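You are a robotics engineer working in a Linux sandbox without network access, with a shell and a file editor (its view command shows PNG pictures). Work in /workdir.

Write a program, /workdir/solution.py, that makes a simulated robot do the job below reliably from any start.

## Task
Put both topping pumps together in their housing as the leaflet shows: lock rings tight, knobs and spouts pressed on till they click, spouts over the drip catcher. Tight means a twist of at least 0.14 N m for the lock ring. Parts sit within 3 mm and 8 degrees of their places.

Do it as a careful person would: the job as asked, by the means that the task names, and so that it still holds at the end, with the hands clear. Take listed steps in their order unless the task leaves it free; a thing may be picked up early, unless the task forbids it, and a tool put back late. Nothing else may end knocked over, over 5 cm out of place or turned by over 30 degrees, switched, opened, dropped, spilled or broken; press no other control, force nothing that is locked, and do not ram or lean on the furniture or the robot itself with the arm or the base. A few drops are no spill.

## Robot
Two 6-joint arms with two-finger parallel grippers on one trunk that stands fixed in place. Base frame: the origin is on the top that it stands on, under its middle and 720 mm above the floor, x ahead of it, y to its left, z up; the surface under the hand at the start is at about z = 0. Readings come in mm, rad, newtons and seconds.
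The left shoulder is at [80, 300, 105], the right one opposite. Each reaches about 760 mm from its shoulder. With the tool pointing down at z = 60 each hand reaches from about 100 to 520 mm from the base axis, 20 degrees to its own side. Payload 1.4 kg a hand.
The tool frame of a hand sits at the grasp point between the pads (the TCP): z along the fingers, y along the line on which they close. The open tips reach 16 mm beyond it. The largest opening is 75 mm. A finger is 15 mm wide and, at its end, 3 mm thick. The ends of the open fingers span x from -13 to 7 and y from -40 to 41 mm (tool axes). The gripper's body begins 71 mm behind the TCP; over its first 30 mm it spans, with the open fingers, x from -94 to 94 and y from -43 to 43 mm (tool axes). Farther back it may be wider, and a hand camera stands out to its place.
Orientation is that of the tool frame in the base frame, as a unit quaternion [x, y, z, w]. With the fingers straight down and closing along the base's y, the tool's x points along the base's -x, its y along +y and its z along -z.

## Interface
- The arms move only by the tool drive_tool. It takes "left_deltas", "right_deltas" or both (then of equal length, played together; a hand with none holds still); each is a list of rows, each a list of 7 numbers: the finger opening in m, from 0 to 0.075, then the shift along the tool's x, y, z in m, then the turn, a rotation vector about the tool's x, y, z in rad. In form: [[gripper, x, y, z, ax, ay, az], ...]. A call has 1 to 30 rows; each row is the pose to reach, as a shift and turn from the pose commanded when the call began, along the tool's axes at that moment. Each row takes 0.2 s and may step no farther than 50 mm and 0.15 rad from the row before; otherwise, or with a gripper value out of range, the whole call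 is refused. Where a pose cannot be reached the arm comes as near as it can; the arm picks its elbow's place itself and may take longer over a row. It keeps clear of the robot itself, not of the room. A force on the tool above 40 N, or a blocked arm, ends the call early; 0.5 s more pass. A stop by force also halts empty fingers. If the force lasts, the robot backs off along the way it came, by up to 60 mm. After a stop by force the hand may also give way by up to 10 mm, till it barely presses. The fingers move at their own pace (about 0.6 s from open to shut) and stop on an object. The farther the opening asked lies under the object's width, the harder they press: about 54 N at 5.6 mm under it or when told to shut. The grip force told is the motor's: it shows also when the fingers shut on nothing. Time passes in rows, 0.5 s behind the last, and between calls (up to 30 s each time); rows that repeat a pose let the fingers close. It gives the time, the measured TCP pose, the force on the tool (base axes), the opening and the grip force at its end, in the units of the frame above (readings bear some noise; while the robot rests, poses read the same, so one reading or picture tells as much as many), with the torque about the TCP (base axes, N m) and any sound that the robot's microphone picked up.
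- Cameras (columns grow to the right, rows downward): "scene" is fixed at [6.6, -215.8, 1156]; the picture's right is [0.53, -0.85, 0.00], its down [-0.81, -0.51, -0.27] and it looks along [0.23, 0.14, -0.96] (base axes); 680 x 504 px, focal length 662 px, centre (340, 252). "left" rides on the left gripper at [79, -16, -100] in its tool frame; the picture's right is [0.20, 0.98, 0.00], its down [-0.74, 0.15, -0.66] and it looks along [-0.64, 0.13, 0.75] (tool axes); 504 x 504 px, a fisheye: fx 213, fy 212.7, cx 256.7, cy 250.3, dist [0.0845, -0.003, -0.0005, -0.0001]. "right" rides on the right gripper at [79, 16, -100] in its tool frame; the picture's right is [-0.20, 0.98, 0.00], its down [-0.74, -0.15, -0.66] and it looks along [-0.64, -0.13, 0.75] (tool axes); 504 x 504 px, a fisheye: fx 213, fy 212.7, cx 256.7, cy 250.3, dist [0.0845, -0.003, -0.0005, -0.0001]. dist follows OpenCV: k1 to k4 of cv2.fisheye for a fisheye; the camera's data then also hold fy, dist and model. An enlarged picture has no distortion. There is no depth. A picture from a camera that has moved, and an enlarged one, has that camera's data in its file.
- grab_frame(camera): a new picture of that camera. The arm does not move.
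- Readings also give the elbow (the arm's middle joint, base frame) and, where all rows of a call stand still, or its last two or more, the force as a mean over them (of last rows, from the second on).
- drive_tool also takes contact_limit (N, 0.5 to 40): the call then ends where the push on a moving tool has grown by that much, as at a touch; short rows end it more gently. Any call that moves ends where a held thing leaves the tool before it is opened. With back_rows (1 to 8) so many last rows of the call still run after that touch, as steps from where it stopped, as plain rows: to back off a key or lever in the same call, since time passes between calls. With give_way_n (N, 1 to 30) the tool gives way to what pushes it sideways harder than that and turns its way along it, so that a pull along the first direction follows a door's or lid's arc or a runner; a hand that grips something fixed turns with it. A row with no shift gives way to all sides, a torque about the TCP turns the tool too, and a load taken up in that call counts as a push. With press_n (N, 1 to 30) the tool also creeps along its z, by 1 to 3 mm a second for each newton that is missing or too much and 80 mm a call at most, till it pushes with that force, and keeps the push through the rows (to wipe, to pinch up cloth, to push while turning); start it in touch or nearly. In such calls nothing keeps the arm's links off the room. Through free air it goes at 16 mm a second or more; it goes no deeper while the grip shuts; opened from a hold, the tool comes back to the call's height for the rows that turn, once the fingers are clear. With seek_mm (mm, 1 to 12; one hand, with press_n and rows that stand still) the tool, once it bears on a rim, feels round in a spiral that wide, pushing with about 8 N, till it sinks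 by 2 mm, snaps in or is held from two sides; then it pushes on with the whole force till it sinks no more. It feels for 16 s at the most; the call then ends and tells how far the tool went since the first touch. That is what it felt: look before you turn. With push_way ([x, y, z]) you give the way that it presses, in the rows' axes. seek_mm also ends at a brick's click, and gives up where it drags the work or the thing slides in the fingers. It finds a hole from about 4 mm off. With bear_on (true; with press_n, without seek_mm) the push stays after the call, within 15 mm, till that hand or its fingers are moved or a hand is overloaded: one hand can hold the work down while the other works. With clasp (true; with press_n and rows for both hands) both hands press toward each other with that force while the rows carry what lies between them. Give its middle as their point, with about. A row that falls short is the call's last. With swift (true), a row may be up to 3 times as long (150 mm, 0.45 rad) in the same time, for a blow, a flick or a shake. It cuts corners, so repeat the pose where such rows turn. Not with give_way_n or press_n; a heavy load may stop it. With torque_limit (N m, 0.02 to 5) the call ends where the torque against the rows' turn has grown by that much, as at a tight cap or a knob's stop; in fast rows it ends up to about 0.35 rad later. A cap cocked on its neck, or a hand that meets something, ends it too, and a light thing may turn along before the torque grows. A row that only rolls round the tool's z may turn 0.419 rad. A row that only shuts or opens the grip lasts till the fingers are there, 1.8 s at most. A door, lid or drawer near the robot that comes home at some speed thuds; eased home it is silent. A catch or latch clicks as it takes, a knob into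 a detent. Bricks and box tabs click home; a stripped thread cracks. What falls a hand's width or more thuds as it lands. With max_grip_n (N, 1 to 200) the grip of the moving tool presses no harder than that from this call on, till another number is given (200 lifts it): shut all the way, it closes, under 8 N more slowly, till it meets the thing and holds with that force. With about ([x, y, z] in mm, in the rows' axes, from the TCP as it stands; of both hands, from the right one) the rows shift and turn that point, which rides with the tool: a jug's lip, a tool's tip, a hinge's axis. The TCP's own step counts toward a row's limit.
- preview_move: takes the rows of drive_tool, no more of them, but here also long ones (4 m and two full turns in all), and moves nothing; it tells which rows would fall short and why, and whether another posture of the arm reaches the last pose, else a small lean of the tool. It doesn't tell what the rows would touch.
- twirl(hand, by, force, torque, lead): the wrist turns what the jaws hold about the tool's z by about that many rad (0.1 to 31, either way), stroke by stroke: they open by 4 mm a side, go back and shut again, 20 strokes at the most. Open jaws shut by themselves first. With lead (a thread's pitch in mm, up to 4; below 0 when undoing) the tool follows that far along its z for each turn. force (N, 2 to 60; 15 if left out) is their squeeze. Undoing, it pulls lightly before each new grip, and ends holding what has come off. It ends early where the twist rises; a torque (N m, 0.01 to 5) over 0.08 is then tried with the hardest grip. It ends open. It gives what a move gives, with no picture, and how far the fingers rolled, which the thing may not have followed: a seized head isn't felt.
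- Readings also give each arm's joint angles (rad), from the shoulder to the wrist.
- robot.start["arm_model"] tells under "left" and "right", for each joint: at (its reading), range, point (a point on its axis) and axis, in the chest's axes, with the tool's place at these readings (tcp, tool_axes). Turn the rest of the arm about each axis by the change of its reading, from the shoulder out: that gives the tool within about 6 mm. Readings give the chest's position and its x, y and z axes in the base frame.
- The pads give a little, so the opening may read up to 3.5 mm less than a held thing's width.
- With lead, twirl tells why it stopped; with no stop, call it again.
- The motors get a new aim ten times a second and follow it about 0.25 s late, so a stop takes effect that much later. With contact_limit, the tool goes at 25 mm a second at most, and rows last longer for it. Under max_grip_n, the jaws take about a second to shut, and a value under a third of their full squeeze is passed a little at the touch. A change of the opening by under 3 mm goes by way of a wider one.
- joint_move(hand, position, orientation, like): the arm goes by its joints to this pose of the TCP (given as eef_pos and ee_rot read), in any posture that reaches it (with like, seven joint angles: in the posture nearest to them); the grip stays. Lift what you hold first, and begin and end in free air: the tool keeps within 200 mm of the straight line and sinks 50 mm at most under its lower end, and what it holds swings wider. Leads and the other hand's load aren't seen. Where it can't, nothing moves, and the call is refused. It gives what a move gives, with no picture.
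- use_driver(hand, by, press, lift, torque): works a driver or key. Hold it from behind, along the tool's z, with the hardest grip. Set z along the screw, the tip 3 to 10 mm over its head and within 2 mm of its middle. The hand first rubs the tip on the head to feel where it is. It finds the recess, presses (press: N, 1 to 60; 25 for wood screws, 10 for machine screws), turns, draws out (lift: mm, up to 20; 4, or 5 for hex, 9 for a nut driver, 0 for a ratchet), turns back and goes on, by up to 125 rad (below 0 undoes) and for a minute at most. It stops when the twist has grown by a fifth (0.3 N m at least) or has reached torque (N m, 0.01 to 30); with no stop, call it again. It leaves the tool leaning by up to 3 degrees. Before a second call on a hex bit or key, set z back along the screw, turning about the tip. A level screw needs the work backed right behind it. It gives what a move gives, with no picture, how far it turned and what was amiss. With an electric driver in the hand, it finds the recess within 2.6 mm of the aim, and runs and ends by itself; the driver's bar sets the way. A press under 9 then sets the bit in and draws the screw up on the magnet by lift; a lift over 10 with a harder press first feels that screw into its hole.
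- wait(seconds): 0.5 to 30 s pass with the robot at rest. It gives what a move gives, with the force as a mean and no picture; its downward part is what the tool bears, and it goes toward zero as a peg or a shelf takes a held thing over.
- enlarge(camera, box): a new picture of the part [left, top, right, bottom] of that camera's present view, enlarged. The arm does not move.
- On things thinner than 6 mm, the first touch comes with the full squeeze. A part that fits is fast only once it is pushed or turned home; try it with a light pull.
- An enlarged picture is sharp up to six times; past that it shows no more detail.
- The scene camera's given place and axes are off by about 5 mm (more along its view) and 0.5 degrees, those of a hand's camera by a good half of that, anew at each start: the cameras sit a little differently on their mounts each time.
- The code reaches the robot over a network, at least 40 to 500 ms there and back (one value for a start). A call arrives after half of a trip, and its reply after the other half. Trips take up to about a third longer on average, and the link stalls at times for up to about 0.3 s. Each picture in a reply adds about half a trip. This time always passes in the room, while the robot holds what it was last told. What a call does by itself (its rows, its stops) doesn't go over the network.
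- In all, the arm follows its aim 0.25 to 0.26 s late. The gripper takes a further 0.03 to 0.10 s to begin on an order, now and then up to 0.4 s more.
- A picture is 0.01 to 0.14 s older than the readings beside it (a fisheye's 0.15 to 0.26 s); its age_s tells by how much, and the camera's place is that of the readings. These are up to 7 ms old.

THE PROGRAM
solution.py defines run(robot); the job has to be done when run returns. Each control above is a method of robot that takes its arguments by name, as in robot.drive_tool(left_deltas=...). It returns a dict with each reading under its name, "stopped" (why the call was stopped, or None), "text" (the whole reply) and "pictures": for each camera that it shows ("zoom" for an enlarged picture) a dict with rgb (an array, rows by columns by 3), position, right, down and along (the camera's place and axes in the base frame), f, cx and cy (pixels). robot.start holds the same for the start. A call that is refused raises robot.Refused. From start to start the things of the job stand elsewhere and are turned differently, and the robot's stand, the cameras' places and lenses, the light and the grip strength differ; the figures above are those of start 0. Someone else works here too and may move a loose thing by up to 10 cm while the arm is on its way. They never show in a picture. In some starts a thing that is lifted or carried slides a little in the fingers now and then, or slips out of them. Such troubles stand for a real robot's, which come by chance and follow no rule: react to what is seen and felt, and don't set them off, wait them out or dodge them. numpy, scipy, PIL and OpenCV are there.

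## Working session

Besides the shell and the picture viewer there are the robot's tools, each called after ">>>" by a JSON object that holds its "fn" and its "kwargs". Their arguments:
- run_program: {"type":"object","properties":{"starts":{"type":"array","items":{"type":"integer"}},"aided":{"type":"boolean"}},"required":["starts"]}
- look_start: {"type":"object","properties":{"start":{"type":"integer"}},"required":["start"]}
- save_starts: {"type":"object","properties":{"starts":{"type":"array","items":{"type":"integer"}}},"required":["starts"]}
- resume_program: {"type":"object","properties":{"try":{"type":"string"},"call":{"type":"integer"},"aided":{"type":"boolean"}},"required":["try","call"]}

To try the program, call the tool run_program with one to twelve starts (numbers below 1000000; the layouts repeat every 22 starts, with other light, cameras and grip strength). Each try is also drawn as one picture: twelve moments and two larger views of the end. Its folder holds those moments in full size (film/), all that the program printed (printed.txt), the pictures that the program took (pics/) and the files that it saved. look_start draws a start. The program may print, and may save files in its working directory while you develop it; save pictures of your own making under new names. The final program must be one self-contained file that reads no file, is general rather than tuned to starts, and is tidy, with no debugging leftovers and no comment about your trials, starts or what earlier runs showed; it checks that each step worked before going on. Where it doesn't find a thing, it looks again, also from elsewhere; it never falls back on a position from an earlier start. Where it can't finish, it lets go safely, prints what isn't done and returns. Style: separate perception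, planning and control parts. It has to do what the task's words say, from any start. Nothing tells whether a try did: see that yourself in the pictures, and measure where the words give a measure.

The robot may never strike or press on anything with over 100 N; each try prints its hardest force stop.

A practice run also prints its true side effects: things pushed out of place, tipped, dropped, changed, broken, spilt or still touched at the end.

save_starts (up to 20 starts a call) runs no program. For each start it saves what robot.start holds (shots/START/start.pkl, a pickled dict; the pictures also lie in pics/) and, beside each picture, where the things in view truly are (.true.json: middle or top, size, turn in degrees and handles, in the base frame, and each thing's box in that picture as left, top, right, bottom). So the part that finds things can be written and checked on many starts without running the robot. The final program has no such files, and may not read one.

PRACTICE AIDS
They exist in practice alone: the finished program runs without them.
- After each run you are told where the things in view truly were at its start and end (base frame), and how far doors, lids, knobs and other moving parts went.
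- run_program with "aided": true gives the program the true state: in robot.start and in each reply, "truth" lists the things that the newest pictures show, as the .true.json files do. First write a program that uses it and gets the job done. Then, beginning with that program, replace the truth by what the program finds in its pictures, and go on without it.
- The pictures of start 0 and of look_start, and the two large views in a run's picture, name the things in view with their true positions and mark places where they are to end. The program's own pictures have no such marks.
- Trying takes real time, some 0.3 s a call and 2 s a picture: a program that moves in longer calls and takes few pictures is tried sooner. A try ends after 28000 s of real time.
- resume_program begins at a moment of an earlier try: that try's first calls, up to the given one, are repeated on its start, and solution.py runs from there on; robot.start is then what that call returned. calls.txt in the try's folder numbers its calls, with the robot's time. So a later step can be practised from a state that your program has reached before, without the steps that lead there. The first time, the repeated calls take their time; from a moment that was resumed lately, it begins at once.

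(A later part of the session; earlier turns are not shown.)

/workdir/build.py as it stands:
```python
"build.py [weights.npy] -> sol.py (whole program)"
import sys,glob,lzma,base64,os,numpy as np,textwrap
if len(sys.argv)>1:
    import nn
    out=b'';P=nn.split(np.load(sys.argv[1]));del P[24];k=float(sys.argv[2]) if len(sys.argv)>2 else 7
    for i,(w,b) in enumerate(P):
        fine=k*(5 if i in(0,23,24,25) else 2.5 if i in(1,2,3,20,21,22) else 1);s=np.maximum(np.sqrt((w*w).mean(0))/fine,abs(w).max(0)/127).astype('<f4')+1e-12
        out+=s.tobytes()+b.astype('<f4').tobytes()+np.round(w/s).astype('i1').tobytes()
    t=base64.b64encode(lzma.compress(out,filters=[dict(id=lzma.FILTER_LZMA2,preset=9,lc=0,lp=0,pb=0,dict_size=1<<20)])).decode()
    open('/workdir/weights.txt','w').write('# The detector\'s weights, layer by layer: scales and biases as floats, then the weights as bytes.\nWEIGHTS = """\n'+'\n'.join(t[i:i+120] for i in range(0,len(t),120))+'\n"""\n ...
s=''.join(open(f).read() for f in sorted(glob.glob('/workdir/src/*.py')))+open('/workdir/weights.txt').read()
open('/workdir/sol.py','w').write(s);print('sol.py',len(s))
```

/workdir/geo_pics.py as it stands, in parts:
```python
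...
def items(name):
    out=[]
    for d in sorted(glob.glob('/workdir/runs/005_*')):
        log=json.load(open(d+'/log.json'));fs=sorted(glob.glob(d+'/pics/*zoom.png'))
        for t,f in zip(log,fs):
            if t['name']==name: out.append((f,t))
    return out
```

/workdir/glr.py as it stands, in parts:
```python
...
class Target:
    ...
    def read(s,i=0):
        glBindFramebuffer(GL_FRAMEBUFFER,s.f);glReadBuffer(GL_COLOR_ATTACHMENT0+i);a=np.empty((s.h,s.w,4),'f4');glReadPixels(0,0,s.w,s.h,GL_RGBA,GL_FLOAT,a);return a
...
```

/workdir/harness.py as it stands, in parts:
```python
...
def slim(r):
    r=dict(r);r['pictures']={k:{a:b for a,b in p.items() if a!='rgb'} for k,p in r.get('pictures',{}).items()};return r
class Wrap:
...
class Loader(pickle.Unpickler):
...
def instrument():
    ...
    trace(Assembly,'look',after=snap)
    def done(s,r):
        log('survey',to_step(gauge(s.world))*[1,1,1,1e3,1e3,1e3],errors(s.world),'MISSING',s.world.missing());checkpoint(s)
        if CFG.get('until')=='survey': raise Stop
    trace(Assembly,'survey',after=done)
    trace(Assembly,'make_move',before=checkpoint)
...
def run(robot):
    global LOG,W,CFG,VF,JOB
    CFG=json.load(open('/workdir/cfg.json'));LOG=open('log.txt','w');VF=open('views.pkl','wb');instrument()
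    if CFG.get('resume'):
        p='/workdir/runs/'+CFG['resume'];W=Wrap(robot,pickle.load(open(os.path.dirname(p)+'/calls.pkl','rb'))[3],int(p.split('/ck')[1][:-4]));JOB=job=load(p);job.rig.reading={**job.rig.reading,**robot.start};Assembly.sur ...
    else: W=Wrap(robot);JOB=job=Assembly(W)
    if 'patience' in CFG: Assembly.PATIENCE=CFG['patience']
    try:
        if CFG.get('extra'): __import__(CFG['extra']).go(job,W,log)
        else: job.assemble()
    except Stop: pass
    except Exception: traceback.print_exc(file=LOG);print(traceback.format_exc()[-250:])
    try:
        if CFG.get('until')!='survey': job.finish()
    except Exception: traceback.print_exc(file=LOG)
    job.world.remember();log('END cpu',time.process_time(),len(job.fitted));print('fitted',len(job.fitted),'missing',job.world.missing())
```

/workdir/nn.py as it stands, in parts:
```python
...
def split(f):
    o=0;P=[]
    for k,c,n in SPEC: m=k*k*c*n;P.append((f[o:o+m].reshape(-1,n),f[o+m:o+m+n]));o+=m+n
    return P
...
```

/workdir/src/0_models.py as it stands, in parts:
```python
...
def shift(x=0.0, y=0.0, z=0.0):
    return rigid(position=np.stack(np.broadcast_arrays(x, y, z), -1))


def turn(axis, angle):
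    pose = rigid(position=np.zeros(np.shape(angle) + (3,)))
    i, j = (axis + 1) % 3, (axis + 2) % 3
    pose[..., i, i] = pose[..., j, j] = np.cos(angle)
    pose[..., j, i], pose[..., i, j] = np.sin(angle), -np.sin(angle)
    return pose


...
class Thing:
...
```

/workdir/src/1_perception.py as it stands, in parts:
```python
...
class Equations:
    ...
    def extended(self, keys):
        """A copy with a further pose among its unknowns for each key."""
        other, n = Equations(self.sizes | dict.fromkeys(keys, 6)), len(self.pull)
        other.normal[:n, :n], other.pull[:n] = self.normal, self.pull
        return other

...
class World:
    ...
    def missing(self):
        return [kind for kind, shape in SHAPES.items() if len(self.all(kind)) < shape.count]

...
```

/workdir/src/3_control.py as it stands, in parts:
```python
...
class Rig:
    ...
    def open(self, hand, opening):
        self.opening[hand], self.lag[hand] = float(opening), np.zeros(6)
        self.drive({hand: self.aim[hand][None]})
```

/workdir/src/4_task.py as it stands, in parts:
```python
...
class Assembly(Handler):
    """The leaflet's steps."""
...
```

View /tmp/m.png

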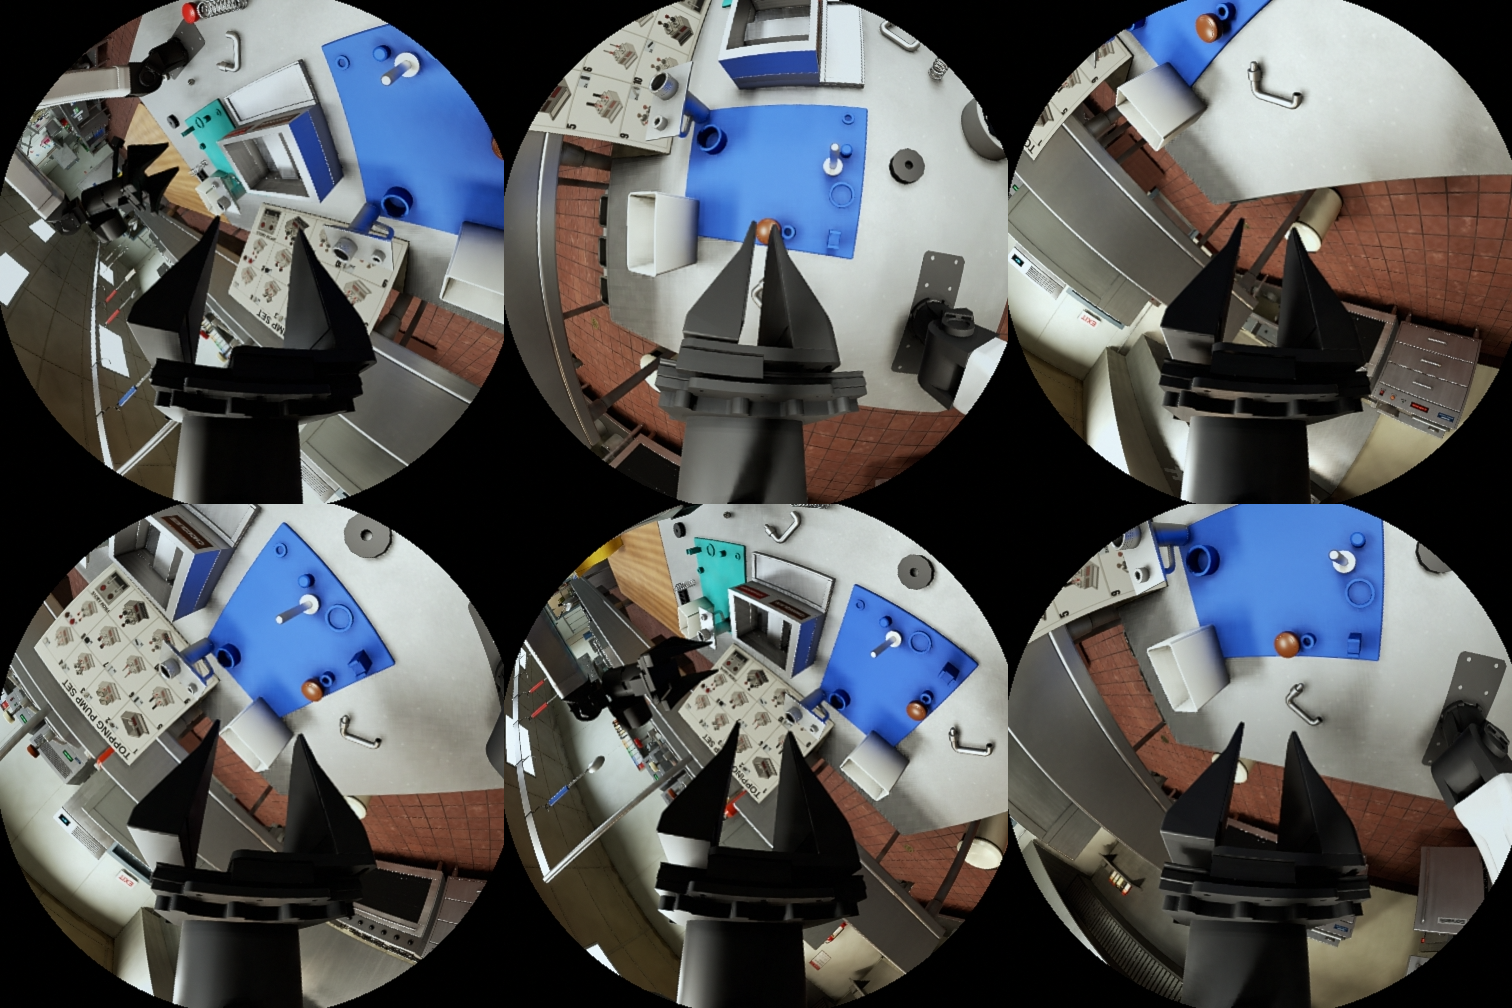

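```bash
cd /workdir; ls runs/011_start0/pics | grep png | tr '\n' ' '; echo; head -16 runs/011_start0/calls.txt | tr '\n' ';'; du -sh runs/011_start0/*; ls runs/008_start1/pics | grep -c png
```

```text
000_left.png 000_right.png 000_scene.png 002_zoom.png 003_zoom.png 005_zoom.png 006_zoom.png 007_zoom.png 008_zoom.png 009_zoom.png 010_zoom.png 011_zoom.png 015_left.png 016_right.png 018_left.png 019_right.png 022_left.png 023_right.png 026_left.png 027_right.png 030_left.png 031_right.png 034_left.png 035_right.png 037_left.png 038_right.png 041_left.png 042_right.png 045_left.png 046_right.png 
1 4.6 s drive_tool;2 5.0 s enlarge;3 5.8 s enlarge;4 6.7 s enlarge;5 7.4 s enlarge;6 8.2 s enlarge;7 9.0 s enlarge;8 9.8 s enlarge;9 10.6 s enlarge;10 11.4 s enlarge;11 16.8 s drive_tool;12 17.2 s grab_frame;13 17.9 s grab_frame;14 21.3 s drive_tool;15 21.7 s grab_frame;16 22.4 s grab_frame;2.6M	runs/011_start0/calls.pkl
4.0K	runs/011_start0/calls.txt
652K	runs/011_start0/ck37.pkl
3.6M	runs/011_start0/film
1.6M	runs/011_start0/film.png
8.0K	runs/011_start0/log.txt
12M	runs/011_start0/pics
4.0K	runs/011_start0/printed.txt
4.0K	runs/011_start0/solution.py
100K	runs/011_start0/views.pkl
101
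```

```bash
cd /workdir; python3 - <<'E'
s=open('harness.py').read()
s=s.replace("{k:{a:b for a,b in p.items() if a!='rgb'} for k,p","{k:dict(p,rgb=cv2.imencode('.png',np.asarray(p['rgb']))[1].tobytes()) for k,p")
open('harness.py','w').write(s)
s=open('rl.py').read()
s=s.replace("""    k,p=list(c[3]['pictures'].items())[0];return dict(p,rgb=np.array(Image.open(f'{rundir(run)}/pics/{c[0]:03d}_{k}.png').convert('RGB')))""","""    k,p=list(c[3]['pictures'].items())[0];return dict(p,rgb=cv2.imdecode(np.frombuffer(p['rgb'],'u1'),1))""")
open('rl.py','w').write(s)
from rl import *
for i in (0,1,3,4):
    run=f'011:{i}';C=calls(run);F=sorted(glob.glob(rundir(run)+'/pics/*.png'))[3:]
    print([ (c[1],list(c[3]['pictures'])) for c in C.values()][:3],len(F))
    P=[p for n,c in C.items() if n for p in c[3]['pictures'].values()];assert len(P)==len(F)
    for p,f in zip(P,F): p['rgb']=cv2.imencode('.png',np.array(Image.open(f).convert('RGB')))[1].tobytes()
    f=open(rundir(run)+'/calls.pkl','wb')
    for c in C.values(): pickle.dump(c,f)
    f.close()
E
python3 rl.py 011:0 3 5 6 27 -n -s=1.1
```

```text
[('start', ['scene', 'right', 'left']), ('drive_tool', []), ('enlarge', ['zoom'])] 27
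[('start', ['scene', 'right', 'left']), ('drive_tool', []), ('enlarge', ['zoom'])] 26
[('start', ['scene', 'right', 'left']), ('drive_tool', []), ('enlarge', ['zoom'])] 27
[('start', ['scene', 'right', 'left']), ('drive_tool', []), ('enlarge', ['zoom'])] 26
```

View /tmp/m.png

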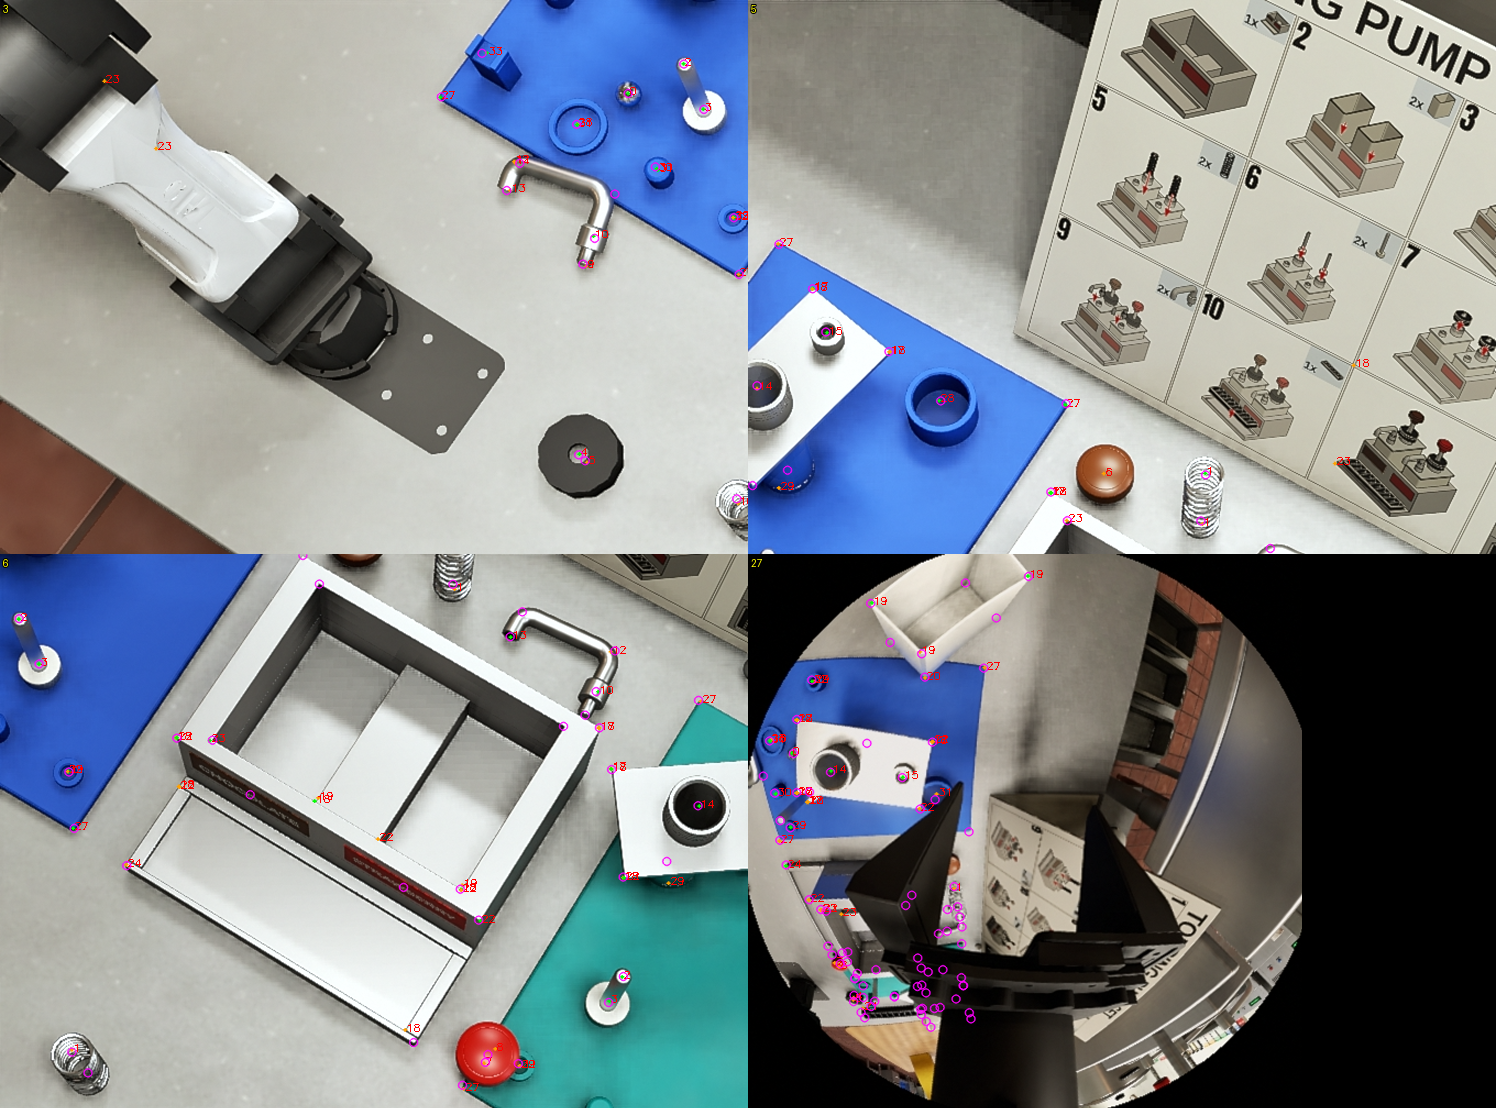

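```bash
cd /workdir; cat train.py nn.py; cat evalnet.py | head -30; OPENBLAS_NUM_THREADS=1 python3 evalnet.py w2.npy
```

```text
import os,sys,time,glob,pickle,mmap,numpy as np,cv2,nn
cv2.setNumThreads(0)
out,secs,lr0,nproc=sys.argv[1],float(sys.argv[2]),float(sys.argv[3]),int(sys.argv[4]);start=sys.argv[5] if len(sys.argv)>5 else None;REAL=float(os.environ.get('REAL',0))
sh=np.frombuffer(mmap.mmap(-1,nn.NP*12),'f4').reshape(3,-1);Wt,M,V2=sh
if start: Wt[:]=np.load(start)
else: nn.init(Wt,np.random.default_rng(0))
me=0
for i in range(1,nproc):
    if os.fork()==0: me=i;break
rng=np.random.default_rng();U=rng.uniform;NOISE=rng.normal(size=(400,400,3)).astype('f4');NOISE=NOISE*.7+NOISE[...,:1]*.5
def source(pat):
    pool=[]
    while 1:
        while len(pool)<5000:
            fs=glob.glob(pat)
            try: d=pickle.load(open(fs[rng.integers(len(fs))],'rb'));pool+=[d[i] for i in rng.permutation(len(d))[:max(1,len(d)//3)]]
            except Exception: pass
        i=rng.integers(len(pool));pool[i],pool[-1]=pool[-1],pool[i];j,L=pool.pop();yield cv2.cvtColor(cv2.imdecode(np.frombuffer(j,'u1'),1),cv2.COLOR_BGR2RGB),L.copy()
AUG=float(os.environ.get('AUG',1))
def aug(im,L,real=False):
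    if real:
        s=np.exp(rng.normal(0,.15)) if U()<.5 else 1;a=U(0,7) if s!=1 else 0;A=s*np.array([[np.cos(a),-np.sin(a)],[np.sin(a),np.cos(a)]]);w=(L[:,4]>0)/L[:,3]**2;hw=np.array(im.shape[1::-1])
        c=L[rng.choice(len(L),p=w/w.sum()),1:3]+U(-70,70,2) if w.sum() and U()<.8 else U(0,1,2)*hw;c=np.clip(c,96,hw-96).round();t=96-A@c
        im=cv2.warpAffine(im,np.c_[A,t],(192,192),flags=cv2.INTER_CUBIC if s!=1 else cv2.INTER_NEAREST);L[:,1:3]=L[:,1:3]@A.T+t;L[:,3]/=s;L=L[(abs(L[:,1:3]-95.5)<np.where(L[:,4:5]>0,99,130)).all(1)]
    for k in(0,1):
        if U()<.5: im=cv2.flip(im,1-k);L[:,1+k]=191-L[:,1+k]
    if U()<.5: im=cv2.transpose(im);L[:,1:3]=L[:,[2,1]]
    if U()>AUG: return im,L
    s=U(.75,1.25);im=cv2.transform(im.astype('f4'),(np.exp(rng.normal(0,.035,3)+rng.normal(0,.1))[:,None]*(s*np.eye(3)+(1-s)/3)))
    if U()<(.2 if real else .7): im=cv2.GaussianBlur(im,(0,0),U(.3,1.15))
    if U()<(.3 if real else .9): y,x=rng.integers(0,208,2);im=cv2.scaleAdd(NOISE[y:y+192,x:x+192],U(0,2)**2,im)
    if not real and U()<.8: a=U(.2,1.3);im=cv2.addWeighted(im,1+a,cv2.GaussianBlur(im,(0,0),U(.8,1.6)),-a,0)
    return cv2.convertScaleAbs(cv2.max(im,(0,0,0,0))),L
E=lambda k,d:float(os.environ.get(k,d))
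class Soap:
    def __init__(s,w): s.m=np.zeros_like(w);s.v=np.zeros_like(w);s.C=[np.zeros((n,n),'f4') for n in w.shape];s.Q=None;s.t=0;s.next=5;s.n=0
    def __call__(s,g):
        s.t+=1
        for C,h in zip(s.C,(g,g.T)): C*=.993;C+=h@h.T
        if s.t>=s.next:
            s.next=s.t+min(60,s.t//2+2);Q=[np.linalg.eigh(C+1e-12*np.eye(len(C),dtype='f4'))[1] for C in s.C]
            if s.Q: s.v=((Q[0].T@s.Q[0])**2)@s.v@((s.Q[1].T@Q[1])**2)
            s.Q=Q
        s.m*=B1;s.m+=(1-B1)*g
        if not s.Q: return 0*g
        A,B=s.Q;r=A.T@g@B;s.v*=.985;s.v+=.015*r*r;s.n+=1
        return A@((A.T@s.m@B)/(np.sqrt(s.v/(1-.985**s.n))+1e-7))@B.T
HOM=E('HOM',.15);AUX=E('AUX',.5);B1=E('B1',.9);nn.WO,nn.WS=E('WO',1),E('WS',1);nn.WX=E('WX',0);WD=E('WD',.02);NB=int(E('NB',3))
S=source('data/s*.pkl');R=source('data/r*.pkl');loc=Wt.copy();net=nn.Net(loc);t0=tl=time.time();it=0;acc=0;upd=np.zeros(nn.NP,'f4');UP=nn.split(upd);gn=None;opt=[Soap(np.vstack(p)) for p in UP];shared=Soap(np.zeros((97,4),'f4'))
while (x:=(time.time()-t0)/secs)<1:
    loc[:]=Wt;net.gf[:]=0;nn.AUX=AUX*max(.1,1-1.5*x);nb=NB+int(NB*x)
    for b in range(nb): net.track=max(1/(it+1),.03)*(b==0);B=[aug(*next(R),True) if U()<REAL else aug(*next(S)) for i in range(2)];acc=acc+nn.step(net,*zip(*B))
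    net.mu[-1]=net.mu[-2];MU=[np.tile(m,sp[0]**2).astype('f4') for m,sp in zip(net.mu,nn.SPEC)]
    for (w,b),m in zip(net.G,MU): w-=m[:,None]*b
    g=net.gf;g/=nb;n=np.linalg.norm(g);it+=1
    if not np.isfinite(n): continue
    gn=n if gn is None else .95*gn+.05*min(n,2*gn);g*=min(1,1.5*gn/n);lr=np.float32(lr0*min(1,it/60)*min(1,(1-x)/.85+.005))
    for i,((w,b),m) in enumerate(zip(UP,MU)):
        G=np.vstack(net.G[i]);u=opt[i](G)
        if i==len(UP)-1: u=.5*u+.5*np.tile(shared(G.reshape(97,-1,4).sum(1)),nn.K)
        u*=(256/len(w))**.5;w[:]=u[:-1]+WD*net.P[i][0];b[:]=u[-1]-m@w-net.lev[i]*np.maximum(0,1-net.rate[i]/HOM)*4
    Wt-=lr*upd
    if me==0 and time.time()-tl>min(secs/10.3,300):
        tl=time.time();print(f'{tl-t0:.0f}s it {it} heat {acc[1]/acc[0]:.3f} err {np.exp(acc[2]/acc[0]):.3f} scale {acc[3]/acc[0]:.3f} aux {acc[4]/acc[0]:.3f} gn {gn:.1f} w {np.linalg.norm(Wt):.0f}',flush=True);acc=0;np.save(out,Wt)
if me==0: np.save(out,Wt)
"tiny CNN trainer. Tensors are (N,H+1,W+1,C) with a shared zero border, inside a zero margin."
import numpy as np,ctypes as ct
from kps import K
_g.argtypes=[ct.c_int]*3+[I]*3+[ct.c_float,V,I,V,I,ct.c_float,V,I];_g.restype=None
_c=ct.CDLL(None);_c.mallopt(-3,1<<25);_c.mallopt(-1,1<<30)
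def new(N,H,W,C):
    m=(W+4)*C;b=np.empty(N*H*W*C+2*m,'f4');b[:m]=0;b[-m:]=0;return b[m:-m].reshape(N,H,W,C)
def border(x): x[:,-1]=0;x[:,:,-1]=0;return x
import os;LN=int(os.environ.get('LN',1));AUX=.5;CH=3*512;WO=WS=1;WX=0;RNG=np.random.default_rng()
def conv3(x,w,y,beta):
    N,H,W,C=x.shape;O=y.shape[3];P=N*H*W;px,pw,py=x.ctypes.data,w.ctypes.data,y.ctypes.data
    for s in range(0,P,CH):
        n=min(CH,P-s)
        for ph in range(3):
            for d in range(3): _g(101,111,111,(n-ph+2)//3,O,3*C,1.,px+4*C*(s+ph+(d-1)*W-1),3*C,pw+12*d*C*O,O,1. if d else beta,py+4*O*(s+ph),3*O)
def wgrad3(x,g,dw):
    N,H,W,C=x.shape;O=g.shape[3];P=N*H*W;px,pw,pg=x.ctypes.data,dw.ctypes.data,g.ctypes.data
    for s in range(0,P,CH):
        n=min(CH,P-s)
        for ph in range(3):
            for d in range(3): _g(101,112,111,3*C,O,(n-ph+2)//3,1.,px+4*C*(s+ph+(d-1)*W-1),3*C,pg+4*O*(s+ph),3*O,1.,pw+12*d*C*O,O)
F=lambda x:x.reshape(-1,x.shape[-1])
def s2d(x):
    N,H,W,C=x.shape;h,w=H//2,W//2;y=new(N,h+1,w+1,4*C)
    for i in(0,1): y[:,:h,:w,i*2*C:(i+1)*2*C]=x[:,i:-1:2,:-1].reshape(N,h,w,2*C)
    return border(y)
def d2s(y):
    N,h,w,C=y.shape;h-=1;w-=1;C//=4;x=new(N,2*h+1,2*w+1,C)
    for i in(0,1): x[:,i:-1:2,:-1].reshape(N,h,w,2*C)[:]=y[:,:h,:w,i*2*C:(i+1)*2*C]
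    return border(x)
class T:
    def __init__(s,v): s.v=v;s.g=None
    def acc(s,g):
        if s.g is None: s.g=g
        else: s.g+=g
SPEC=[(3,12,16),(3,64,32),(3,32,48),(1,192,64),(3,64,32),(3,32,64),(1,256,64),(3,64,48),(3,48,64),(1,256,48),(3,48,32),(3,32,48),(1,48,256),(3,64,48),(3,48,64),(1,64,256),(3,64,32),(3,32,64),(3,64,32),(3,32,64),(1,64,192),(3,48,32),(3,32,48),(1,48,96),(1,64,K),(1,96,K),(1,96,4*K)]
SMALL={5,8,11,12,14,15,17,19,20,22};NP=sum((k*k*c+1)*o for k,c,o in SPEC)
def split(f):
    o=0;P=[]
    for k,c,n in SPEC: m=k*k*c*n;P.append((f[o:o+m].reshape(-1,n),f[o+m:o+m+n]));o+=m+n
    return P
def init(f,rng):
    for i,(w,b) in enumerate(split(f)): w[:]=rng.normal(size=w.shape)*np.sqrt(2/len(w))*(.25 if i in SMALL else .05 if i>23 else .75 if i in(2,3) else .6 if i in(6,9) else 1);b[:]=-8.5 if i==25 else -5.7 if i==24 else 0
ONES=np.ones(400000,'f4')
class Net:
    def __init__(s,f): s.P=split(f);s.gf=np.zeros(NP,'f4');s.G=split(s.gf);s.track=0;s.mu=[0]*len(SPEC);s.rate=[.3]*len(SPEC);s.lev=[0]*len(SPEC)
    def conv(s,x,relu=False,i=None):
        if i is None: i=s.i;s.i+=1
        k,C,O=SPEC[i];w,b=s.P[i];y=new(*x.v.shape[:3],O)
        if k==3: conv3(x.v,w,y,0.)
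        else: np.matmul(F(x.v),w,out=F(y))
        y.reshape(-1,y.shape[2]*O)[:]+=np.tile(b,y.shape[2])
        if s.track:
            a=s.track;st=max(1,y.shape[1]//12);s.mu[i]=(1-a)*s.mu[i]+a*F(x.v[:,:-1:st,:-1:st]).mean(0)
            if relu: v=F(y[:,:-1:st,:-1:st]);s.rate[i]=(1-a)*s.rate[i]+a*(v>0).mean(0);s.lev[i]=v.std(0).mean()
        if relu: np.maximum(y,0,out=y)
        o=T(border(y))
        def back():
            g=border(o.g)
            if relu: g*=y>0
            s.G[i][1][:]+=ONES[:len(F(g))]@F(g)
            if k==3: wgrad3(x.v,g,s.G[i][0])
            else: s.G[i][0][:]+=F(x.v).T@F(g)
            if i==0: return
            d=new(*x.v.shape)
            if k==3: conv3(g,np.ascontiguousarray(w.reshape(9,C,O)[::-1].transpose(0,2,1)),d,0.)
            else: np.matmul(F(g),w.T,out=F(d))
            x.acc(d)
        s.tape.append(back);return o
    def map(s,x,f,g): o=T(f(x.v));s.tape.append(lambda:x.acc(g(o.g)));return o
    def add(s,a,b):   # b is a fresh linear output
        b.v+=a.v;o=T(b.v)
        def back():
            b.g=o.g
            if a.g is None: a.g=new(*o.g.shape);a.g[:]=o.g
            else: a.g+=o.g
        s.tape.append(back);return o
    def norm(s,x):
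        if not LN: return x
        v=x.v;C=v.shape[-1];r=(1/np.sqrt(np.einsum('...c,...c',v,v)/C+np.float32(.05)))[...,None];y=new(*v.shape);np.multiply(v,r,out=y);o=T(y)
        def back():
            g=o.g;g-=y*(np.einsum('...c,...c',g,y)/C)[...,None];g*=r;x.acc(g)
        s.tape.append(back);return o
    def features(s,x):
        s.i=0;s.tape=[];c=s.conv;res=lambda x,n=s.norm:s.add(x,c(c(n(x),True)));dn=lambda x:s.map(x,s2d,d2s);up=lambda x,k:s.add(k,s.map(c(x),d2s,s2d))
        a4=c(c(dn(c(T(s2d(x)),True)),True),True);a8=res(c(dn(a4)));a16=res(c(dn(a8)));x=res(c(dn(a16)))
        x=res(up(x,a16));s.aux=c(x,i=24);x=res(res(up(x,a8)));x=res(up(x,a4),lambda x:x);f=c(x,True);return f,c(f,i=25)
LUT=((np.sqrt(np.arange(256)/255+.03)-.7)*4).astype('f4')
def prep(ims):
    import cv2
    x=new(len(ims),ims[0].shape[0]+1,ims[0].shape[1]+1,3)
    for i,im in enumerate(ims): x[i,:-1,:-1]=cv2.LUT(im,LUT)
    return border(x)
def step(net,ims,Ls,masks=None,train=True):
    "labels: class,u,v,mm per px,state (1 good, 0 ignore)"
    f,h=net.features(prep(ims));z=h.v;n=np.concatenate([np.full(len(L),i) for i,L in enumerate(Ls)]).astype(int);L=np.vstack(Ls);c=L[:,0].astype(int);H=z.shape[1]-1
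    pw=np.float32([(max(L_[:,4].sum(),12)/12)**-.6 for L_ in Ls]);u=(L[:,1:3]-1.5)/4;cell=np.floor(u).astype(int)[:,None]+np.array([[0,0],[1,0],[0,1],[1,1]]);cell=np.concatenate([cell,np.round(u[:,None]+RNG.normal(size=(len(u),0,2))*np.clip(1.6/L[:,3],.9,2.5)[:,None,None]).astype(int)],1);off=u[:,None]-cell;bil=(1-abs(off)).prod(-1);bil[:,4:]=0;ok=((cell>=0)&(cell<H)).all(-1)
    g=new(*z.shape);np.negative(z,out=g);np.clip(g,-30,25,out=g);np.exp(g,out=g);g+=1;np.divide(pw[:,None,None,None],g,out=g)
    for j in np.nonzero(L[:,4]<=0)[0]: x,y=cell[j,0];r=1-int(L[j,4]);g[n[j],max(y-r,0):max(y+2+r,0),max(x-r,0):max(x+2+r,0),c[j]]=0
    if masks is not None:
        for i,m in enumerate(masks):
            if m is not None: g[i,:-1,:-1]*=m
    j,k=np.nonzero(ok&(L[:,4:5]>0));x,y=cell[j,k].T;ix=(n[j],y,x,c[j]);t=bil[j,k];w=pw[n[j]];p=1/(1+np.exp(-z[ix].clip(-30,30)));g[tuple(a[k<4] for a in ix)]=(p*w)[k<4];border(g);lh=(F(g).T@ONES[:len(F(g))]).sum()-(w*t*np.log(p/(t+1e-9))).sum()-(w*t).sum();np.subtract.at(g,ix,w*t)
    W,b=net.P[-1];ft=f.v[n[j],y,x];r=np.arange(len(j));o=(ft@W+b).reshape(-1,K,4)[r,c[j]];e=(o[:,:2]-off[j,k])*4;d=np.sqrt((e*e).sum(1)+.003);ex=np.exp(o[:,2].clip(-6,3));sg=.05+ex;es=o[:,3]-np.log(L[j,3]);w2=w*np.where(k<4,(.7*t+.075)*(.35+np.minimum(p/(t+.02),1)),WX)
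    go=np.zeros((len(j),K,4),'f4');go[r,c[j]]=np.c_[WO*1.2*4*e/(d*np.sqrt(sg+.1))[:,None]*.5,WS*.4*(2/sg-d/sg**2).clip(-6/sg)*ex,WS*3*np.clip(es/.03,-1,1)]*w2[:,None];go=go.reshape(len(j),4*K)
    za=net.aux.v;ua=(L[:,1:3]-7.5)/16;ca=np.floor(ua).astype(int)[:,None]+np.array([[0,0],[1,0],[0,1],[1,1]]);ba=(1-abs(ua[:,None]-ca)).prod(-1);ja,ka=np.nonzero(((ca>=0)&(ca<za.shape[1]-1)).all(-1));ia=(n[ja],ca[ja,ka,1],ca[ja,ka,0],c[ja]);good=L[ja,4]>0
    ta=np.zeros(za.shape,'f4');np.add.at(ta,ia,ba[ja,ka]*good);ga=new(*za.shape);pa=1/(1+np.exp(-za.clip(-25,25)));ga[:]=(pa-ta.clip(0,1))*pw[:,None,None,None]*AUX;ib=tuple(a[~good] for a in ia);ga[ib]=np.minimum(ga[ib],0)
    if masks is not None:
        for i,m in enumerate(masks):
            if m is not None: ga[i]=0
    net.aux.g=border(ga);la=(border(pa-ta-ta*np.log(pa/(ta+1e-9))).sum((1,2,3))*pw).sum()
    if train:
        net.G[-1][0][:]+=ft.T@go;net.G[-1][1][:]+=go.sum(0);h.g=g;net.tape.pop()();np.add.at(f.g,(n[j],y,x),go@W.T)
        while net.tape: net.tape.pop()()
    return np.array([(w*t).sum(),lh,(w*t*np.log(d)).sum(),(w*t*abs(es)).sum(),la])
def detect(net,im,thr=.15):
    import cv2
    H,W=im.shape[:2];f,h=net.features(prep([cv2.copyMakeBorder(im,0,-H%32,0,-W%32,cv2.BORDER_REPLICATE)]));net.tape=[];p=1/(1+np.exp(-h.v[0,:-1,:-1].clip(-30,30)));s=p[1:,1:]+p[1:,:-1]+p[:-1,1:]+p[:-1,:-1]
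    y,x,c=np.nonzero((s>thr)&(s==cv2.dilate(s,np.ones((3,3)))));Y=y[:,None]+[0,0,1,1];X=x[:,None]+[0,1,0,1];w=p[Y,X,c[:,None]];w/=w.sum(1)[:,None];Wt,b=net.P[-1]
    o=(f.v[0,Y,X]@Wt+b).reshape(-1,4,K,4)[np.arange(len(c)),:,c];o[...,0]+=X;o[...,1]+=Y;o=(o*w[...,None]).sum(1)
    return np.c_[c,o[:,:2]*4+1.5,np.exp(o[:,3]),s[y,x,c],.05+np.exp(o[:,2])]
import sys,nn,numpy as np,pickle,cv2
from kps import CLS
net=nn.Net(np.load(sys.argv[1]));d=pickle.load(open('data/val.pkl','rb'))[::2];R=[];fp=0
for j,L in d:
    D=nn.detect(net,cv2.imdecode(np.frombuffer(j,'u1'),1)[...,::-1].copy(),.3)
    for l in L[(L[:,4]>0)&(L[:,3]<1.6)&(abs(L[:,1:3]-96)<88).all(1)]:
        m=D[D[:,0]==l[0]];e=np.linalg.norm(m[:,1:3]-l[1:3],axis=1);R.append((l[0],e.min() if len(e) else 99))
    for m in D: l=L[L[:,0]==m[0]];fp+=not(np.linalg.norm(l[:,1:3]-m[1:3],axis=1)<6).any()
a=sum(nn.step(net,[cv2.imdecode(np.frombuffer(j,'u1'),1)[...,::-1].copy()],[L],train=False) for j,L in d);print((a[1]/a[0]).round(3),np.exp(a[2]/a[0]).round(3),(a[3]/a[0]).round(3),end=' ')
R=np.array(R);ok=R[:,1]<5;print('recall',ok.mean().round(3),'median',np.median(R[ok,1]).round(3),'fp/pic',fp/len(d))
if len(sys.argv)>2: print('; '.join(f"{c} {ok[R[:,0]==i].mean():.2f} {np.median(R[ok&(R[:,0]==i),1]):.2f}" for i,c in enumerate(CLS)))
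2.724 1.241 0.181 recall 0.467 median 1.139 fp/pic 1.488
```

```bash
cd /workdir; python3 - <<'E'
from rl import *
for i in (0,1,3,4):
    T={}
    for c in calls(f'011:{i}').values():
        for t in c[3].get('truth') or []: T[t['name']]=t
    print(i,[(k,t['centre'],t['yaw'],t['size']) for k,t in T.items() if not any(w in k for w in 'pump valve spring plunger ring spout catcher'.split()) or 'leaf' in k])
print([ (k,list(t)) for k,t in T.items()][:12])
E
grep -n "leaflet" synth.py | cut -c1-260 | head
```

```text
0 []
1 []
3 []
4 []
[('pump housing', ['name', 'centre', 'size', 'yaw', 'tilt', 'foot_top_z']), ('drip catcher', ['name', 'centre', 'size', 'yaw', 'tilt', 'foot_top_z']), ('pump jar', ['name', 'centre', 'size', 'yaw', 'tilt', 'foot_top_z']), ('pump body', ['name', 'centre', 'size', 'yaw', 'tilt', 'foot_top_z']), ('return spring', ['name', 'centre', 'size', 'yaw', 'tilt', 'foot_top_z']), ('plunger', ['name', 'centre', 'size', 'yaw', 'tilt', 'foot_top_z']), ('valve ball', ['name', 'centre', 'size', 'yaw', 'tilt', 'foot_top_z']), ('lock ring', ['name', 'centre', 'size', 'yaw', 'tilt', 'foot_top_z']), ('pump knob', ['name', 'centre', 'size', 'yaw', 'tilt', 'foot_top_z']), ('spout', ['name', 'centre', 'size', 'yaw', 'tilt', 'foot_top_z'])]
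10:MATS='steel wire chrome white black ringblack red brown blue teal leaflet robot redlabel brownlabel seam table armwhite plate mast junk'.split()
50:tex(5,np.array(Image.open('/workdir/assets/leaflet.png')));tex(6,np.array(Image.open('/workdir/assets/labels.png')))
57:MESH={k:[glr.Mesh(models.build(k),MATS)] for k in 'housing jar catcher body spout plunger ring red brown spring ball leaflet finger palm'.split()}
104:    hy=U(-230,190);H=tr(U(180,390),hy,0)@(rz(-np.pi/2+Nn(0,.1)) if ch(.6) else spin());add('table',tr(0,hy,0));add('housing',H);add('leaflet',tr(U(540,600),hy,0)@rz(-np.pi/2+Nn(0,.06)));add('mast',tr(0,0,0))
151:      red=(col((.62,.015,.015)),0,U(.2,.4),0),brown=(col((.2,.045,.012),.08),0,U(.2,.4),0),blue=(blue,0,U(.45,.8),0),teal=(teal,0,U(.45,.8),0),leaflet=(col((.66,.65,.6),.03),0,.8,0),robot=(g(LU(.006,.04)),0,U(.35,.7),0),
168:WK=dict(ball=2.5,spring=1.2,plunger=1.2,ring=1,red=.8,brown=.8,spout=.6,body=.5,jar=.3,catcher=.4,housing=.6,teal=.12,blue=.12,leaflet=.25,finger=.5)
```

```bash
cd /workdir; python3 - <<'E'
s=open('harness.py').read()
s=s.replace("""    def done(s,r):
""","""    def done(s,r):
        if 'leaflet' in s.world.missing() and CFG.get('hack'):
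            m=np.mean([t.middle for t in s.world.things if 'board' in t.kind],0);t=Thing('leaflet',shift(m[0]+245,m[1])@turn(Z,-PI/2),s.world.count);s.world.things.append(t);s.world.memory=s.world.memory.extended([t])
""")
s=s.replace("""    if 'patience' in CFG""","""    if CFG.get('hack'):
        f=Assembly.search;Assembly.search=lambda s,kind,near=None:False if kind in('red knob','brown knob','spout') else f(s,kind,near)
    if 'patience' in CFG""")
open('harness.py','w').write(s)
E
python3 build.py w2.npy; echo '{"until":"ring","hack":1,"patience":3}' > cfg.json
```

```text
sol.py 488084
```

>>> {"fn": "run_program", "kwargs": {"starts": [3,6,9,10], "aided": true}}

```text
start 3: the program ran to its end; ended at 113 s after 60 calls; force stops 0; side effects: none; picture: runs/012_start3/film.png
truly, at the start (base frame, mm): pump housing middle [253.0, -175.0, 41.0], turned -90.0 degrees; drip catcher middle [185.0, -627.0, 10.0], turned -44.0 degrees; pump jar middle [316.0, 143.0, 58.0], turned 94.0 degrees; pump body middle [363.0, 22.0, 65.0], turned -90.0 degrees; valve ball middle [311.0, 241.0, 8.0], turned 100.0 degrees; return spring middle [115.0, -58.0, 35.0], turned 83.0 degrees; plunger middle [396.0, -157.0, 42.0], turned -41.0 degrees; pump jar middle [363.0, -472.0, 58.0], turned -90.0 degrees; pump body middle [363.0, -372.0, 65.0], turned -90.0 degrees; valve ball middle [375.0, -558.0, 8.0], turned 83.0 degrees; return spring middle [403.0, -619.0, 35.0], turned 121.0 degrees; plunger middle [250.0, -365.0, 50.0], turned -146.0 degrees; lock ring middle [403.0, -62.0, 13.0], turned -19.0 degrees; pump knob middle [213.0, -38.0, 21.0], turned 10.0 degrees; spout middle [161.0, 179.0, 11.0], turned -53.0 degrees; lock ring middle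 [-13.0, -153.0, 9.0], turned 86.0 degrees
truly, at the end (base frame, mm): pump housing middle [253.0, -175.0, 41.0], turned -90.0 degrees; drip catcher middle [185.0, -627.0, 10.0], turned -44.0 degrees; pump jar middle [316.0, 143.0, 58.0], turned 94.0 degrees; pump body middle [363.0, 22.0, 65.0], turned -90.0 degrees; valve ball middle [311.0, 241.0, 8.0], turned 100.0 degrees; return spring middle [115.0, -58.0, 35.0], turned 83.0 degrees; plunger middle [396.0, -157.0, 42.0], turned -41.0 degrees; pump jar middle [363.0, -472.0, 58.0], turned -90.0 degrees; pump body middle [363.0, -372.0, 65.0], turned -90.0 degrees; valve ball middle [375.0, -558.0, 8.0], turned 83.0 degrees; return spring middle [403.0, -619.0, 35.0], turned 121.0 degrees; plunger middle [250.0, -365.0, 50.0], turned -146.0 degrees; lock ring middle [403.0, -62.0, 13.0], turned -19.0 degrees; pump knob middle [213.0, -38.0, 21.0], turned 10.0 degrees; spout middle [161.0, 179.0, 11.0], turned -53.0 degrees; lock ring middle [-13.0, -153.0, 9.0], turned 86.0 degrees
jar: the jar wasn't seen where it had been
jar: the jar wasn't seen where it had been
jar: the jar wasn't seen where it had been
~~~~~~^^^^^^
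  File "/workdir/harness.py", line 103, in fit_one
    return f(s,step)
  File "/workdir/sol.py", line 1734, in fit_one
    raise Setback(f"the {step.kind} couldn't be put in its place")
sol.Setback: the jar couldn't be put in its place

fitted 0 missing ['spout']

start 6: the program ran to its end; ended at 120 s after 67 calls; force stops 0; side effects: none; picture: runs/012_start6/film.png
truly, at the start (base frame, mm): pump housing middle [303.0, -225.0, 41.0], turned -90.0 degrees; drip catcher middle [222.0, -738.0, 10.0], turned 30.0 degrees; pump jar middle [413.0, 72.0, 58.0], turned -90.0 degrees; pump body middle [413.0, -28.0, 65.0], turned -90.0 degrees; valve ball middle [304.0, -13.0, 16.0], turned 41.0 degrees; return spring middle [145.0, -102.0, 35.0], turned 8.0 degrees; plunger middle [93.0, -27.0, 42.0], turned 109.0 degrees; pump jar middle [474.0, -551.0, 58.0], turned 59.0 degrees; pump body middle [413.0, -422.0, 65.0], turned -90.0 degrees; valve ball middle [341.0, -557.0, 16.0], turned 106.0 degrees; return spring middle [350.0, -617.0, 35.0], turned 159.0 degrees; plunger middle [145.0, -381.0, 42.0], turned -177.0 degrees; lock ring middle [347.0, 189.0, 9.0], turned 47.0 degrees; pump knob middle [454.0, -178.0, 13.0], turned 31.0 degrees; spout middle [221.0, 59.0, 14.0], turned 55.0 degrees; lock ring middle [259.0, -459.0, 17.0], turned 128.0 degrees
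truly, at the end (base frame, mm): pump housing middle [303.0, -225.0, 41.0], turned -90.0 degrees; drip catcher middle [222.0, -738.0, 10.0], turned 30.0 degrees; pump jar middle [413.0, 72.0, 58.0], turned -90.0 degrees; pump body middle [410.0, -27.0, 65.0], turned -91.0 degrees; valve ball middle [304.0, -13.0, 16.0], turned 41.0 degrees; return spring middle [145.0, -102.0, 35.0], turned 8.0 degrees; plunger middle [93.0, -27.0, 42.0], turned 109.0 degrees; pump jar middle [474.0, -551.0, 58.0], turned 59.0 degrees; pump body middle [413.0, -422.0, 65.0], turned -90.0 degrees; valve ball middle [341.0, -557.0, 16.0], turned 106.0 degrees; return spring middle [350.0, -617.0, 35.0], turned 159.0 degrees; plunger middle [145.0, -381.0, 42.0], turned -177.0 degrees; lock ring middle [347.0, 189.0, 9.0], turned 47.0 degrees; pump knob middle [454.0, -178.0, 13.0], turned 31.0 degrees; spout middle [221.0, 59.0, 14.0], turned 54.0 degrees; lock ring middle [259.0, -459.0, 17.0], turned 128.0 degrees
jar: the jar wasn't seen where it had been
jar: the jar wasn't seen where it had been
jar: the jar wasn't seen where it had been
~~~~~~^^^^^^
  File "/workdir/harness.py", line 103, in fit_one
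    return f(s,step)
  File "/workdir/sol.py", line 1734, in fit_one
    raise Setback(f"the {step.kind} couldn't be put in its place")
sol.Setback: the jar couldn't be put in its place

fitted 0 missing ['red knob']

start 9: the program ran to its end; ended at 109 s after 60 calls; force stops 0; side effects: none; picture: runs/012_start9/film.png
truly, at the start (base frame, mm): pump housing middle [303.0, -225.0, 41.0], turned -90.0 degrees; drip catcher middle [278.0, -652.0, 10.0], turned -175.0 degrees; pump jar middle [413.0, 72.0, 58.0], turned -90.0 degrees; pump body middle [346.0, 190.0, 57.0], turned -81.0 degrees; valve ball middle [442.0, -130.0, 8.0], turned -124.0 degrees; return spring middle [243.0, 82.0, 43.0], turned 0.0 degrees; plunger middle [465.0, 204.0, 42.0], turned -16.0 degrees; pump jar middle [413.0, -522.0, 58.0], turned -90.0 degrees; pump body middle [373.0, -413.0, 65.0], turned 11.0 degrees; valve ball middle [158.0, -378.0, 8.0], turned 162.0 degrees; return spring middle [18.0, -465.0, 35.0], turned 177.0 degrees; plunger middle [485.0, -619.0, 42.0], turned 166.0 degrees; lock ring middle [384.0, -12.0, 17.0], turned 71.0 degrees; pump knob middle [532.0, 108.0, 13.0], turned 9.0 degrees; spout middle [133.0, -75.0, 8.0], turned 168.0 degrees; lock ring middle [59.0, -125.0, 9.0], turned -128.0 degrees
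truly, at the end (base frame, mm): pump housing middle [303.0, -225.0, 41.0], turned -90.0 degrees; drip catcher middle [278.0, -652.0, 10.0], turned -175.0 degrees; pump jar middle [413.0, 72.0, 58.0], turned -90.0 degrees; pump body middle [346.0, 190.0, 57.0], turned -81.0 degrees; valve ball middle [442.0, -130.0, 8.0], turned -124.0 degrees; return spring middle [243.0, 82.0, 43.0], turned 0.0 degrees; plunger middle [465.0, 204.0, 42.0], turned -16.0 degrees; pump jar middle [413.0, -522.0, 58.0], turned -90.0 degrees; pump body middle [373.0, -413.0, 65.0], turned 11.0 degrees; valve ball middle [158.0, -378.0, 8.0], turned 162.0 degrees; return spring middle [18.0, -465.0, 35.0], turned 177.0 degrees; plunger middle [485.0, -619.0, 42.0], turned 166.0 degrees; lock ring middle [384.0, -12.0, 17.0], turned 71.0 degrees; pump knob middle [532.0, 108.0, 13.0], turned 9.0 degrees; spout middle [133.0, -75.0, 8.0], turned 168.0 degrees; lock ring middle [59.0, -125.0, 9.0], turned -128.0 degrees
jar: the jar wasn't seen where it had been
jar: the jar wasn't seen where it had been
jar: the jar wasn't seen where it had been
~~~~~~^^^^^^
  File "/workdir/harness.py", line 103, in fit_one
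    return f(s,step)
  File "/workdir/sol.py", line 1734, in fit_one
    raise Setback(f"the {step.kind} couldn't be put in its place")
sol.Setback: the jar couldn't be put in its place

fitted 0 missing []

start 10: the program ran to its end; ended at 110 s after 59 calls; force stops 0; side effects: none; picture: runs/012_start10/film.png
truly, at the start (base frame, mm): pump housing middle [322.0, 75.0, 41.0], turned -90.0 degrees; drip catcher middle [324.0, -409.0, 10.0], turned -29.0 degrees; pump jar middle [450.0, 396.0, 58.0], turned -144.0 degrees; pump body middle [421.0, 264.0, 65.0], turned -91.0 degrees; valve ball middle [307.0, 473.0, 8.0], turned 95.0 degrees; return spring middle [305.0, 267.0, 43.0], turned -110.0 degrees; plunger middle [224.0, 466.0, 42.0], turned -30.0 degrees; pump jar middle [522.0, -277.0, 55.0], turned 49.0 degrees; pump body middle [334.0, -129.0, 65.0], turned -155.0 degrees; valve ball middle [189.0, -80.0, 8.0], turned 101.0 degrees; return spring middle [87.0, -55.0, 35.0], turned -27.0 degrees; plunger middle [479.0, -59.0, 42.0], turned -4.0 degrees; lock ring middle [152.0, 426.0, 9.0], turned 153.0 degrees; pump knob middle [158.0, 284.0, 13.0], turned -153.0 degrees; spout middle [280.0, 379.0, 16.0], turned -33.0 degrees; lock ring middle [145.0, 98.0, 9.0], turned 60.0 degrees
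truly, at the end (base frame, mm): pump housing middle [322.0, 75.0, 41.0], turned -90.0 degrees; drip catcher middle [324.0, -409.0, 10.0], turned -29.0 degrees; pump jar middle [450.0, 396.0, 58.0], turned -144.0 degrees; pump body middle [421.0, 264.0, 65.0], turned -91.0 degrees; valve ball middle [307.0, 473.0, 8.0], turned 95.0 degrees; return spring middle [305.0, 267.0, 43.0], turned -110.0 degrees; plunger middle [224.0, 466.0, 42.0], turned -30.0 degrees; pump jar middle [522.0, -277.0, 55.0], turned 49.0 degrees; pump body middle [334.0, -129.0, 65.0], turned -155.0 degrees; return spring middle [87.0, -55.0, 35.0], turned -27.0 degrees; plunger middle [479.0, -59.0, 42.0], turned -4.0 degrees; lock ring middle [152.0, 426.0, 9.0], turned 153.0 degrees; pump knob middle [158.0, 284.0, 13.0], turned -153.0 degrees; spout middle [280.0, 379.0, 16.0], turned -33.0 degrees; lock ring middle [145.0, 98.0, 9.0], turned 60.0 degrees; spout middle [436.0, -192.0, 16.0], turned -72.0 degrees
jar: the jar wasn't seen where it had been
jar: the jar wasn't seen where it had been
jar: the jar wasn't seen where it had been
~~~~~~^^^^^^
  File "/workdir/harness.py", line 103, in fit_one
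    return f(s,step)
  File "/workdir/sol.py", line 1734, in fit_one
    raise Setback(f"the {step.kind} couldn't be put in its place")
sol.Setback: the jar couldn't be put in its place

fitted 0 missing []
```

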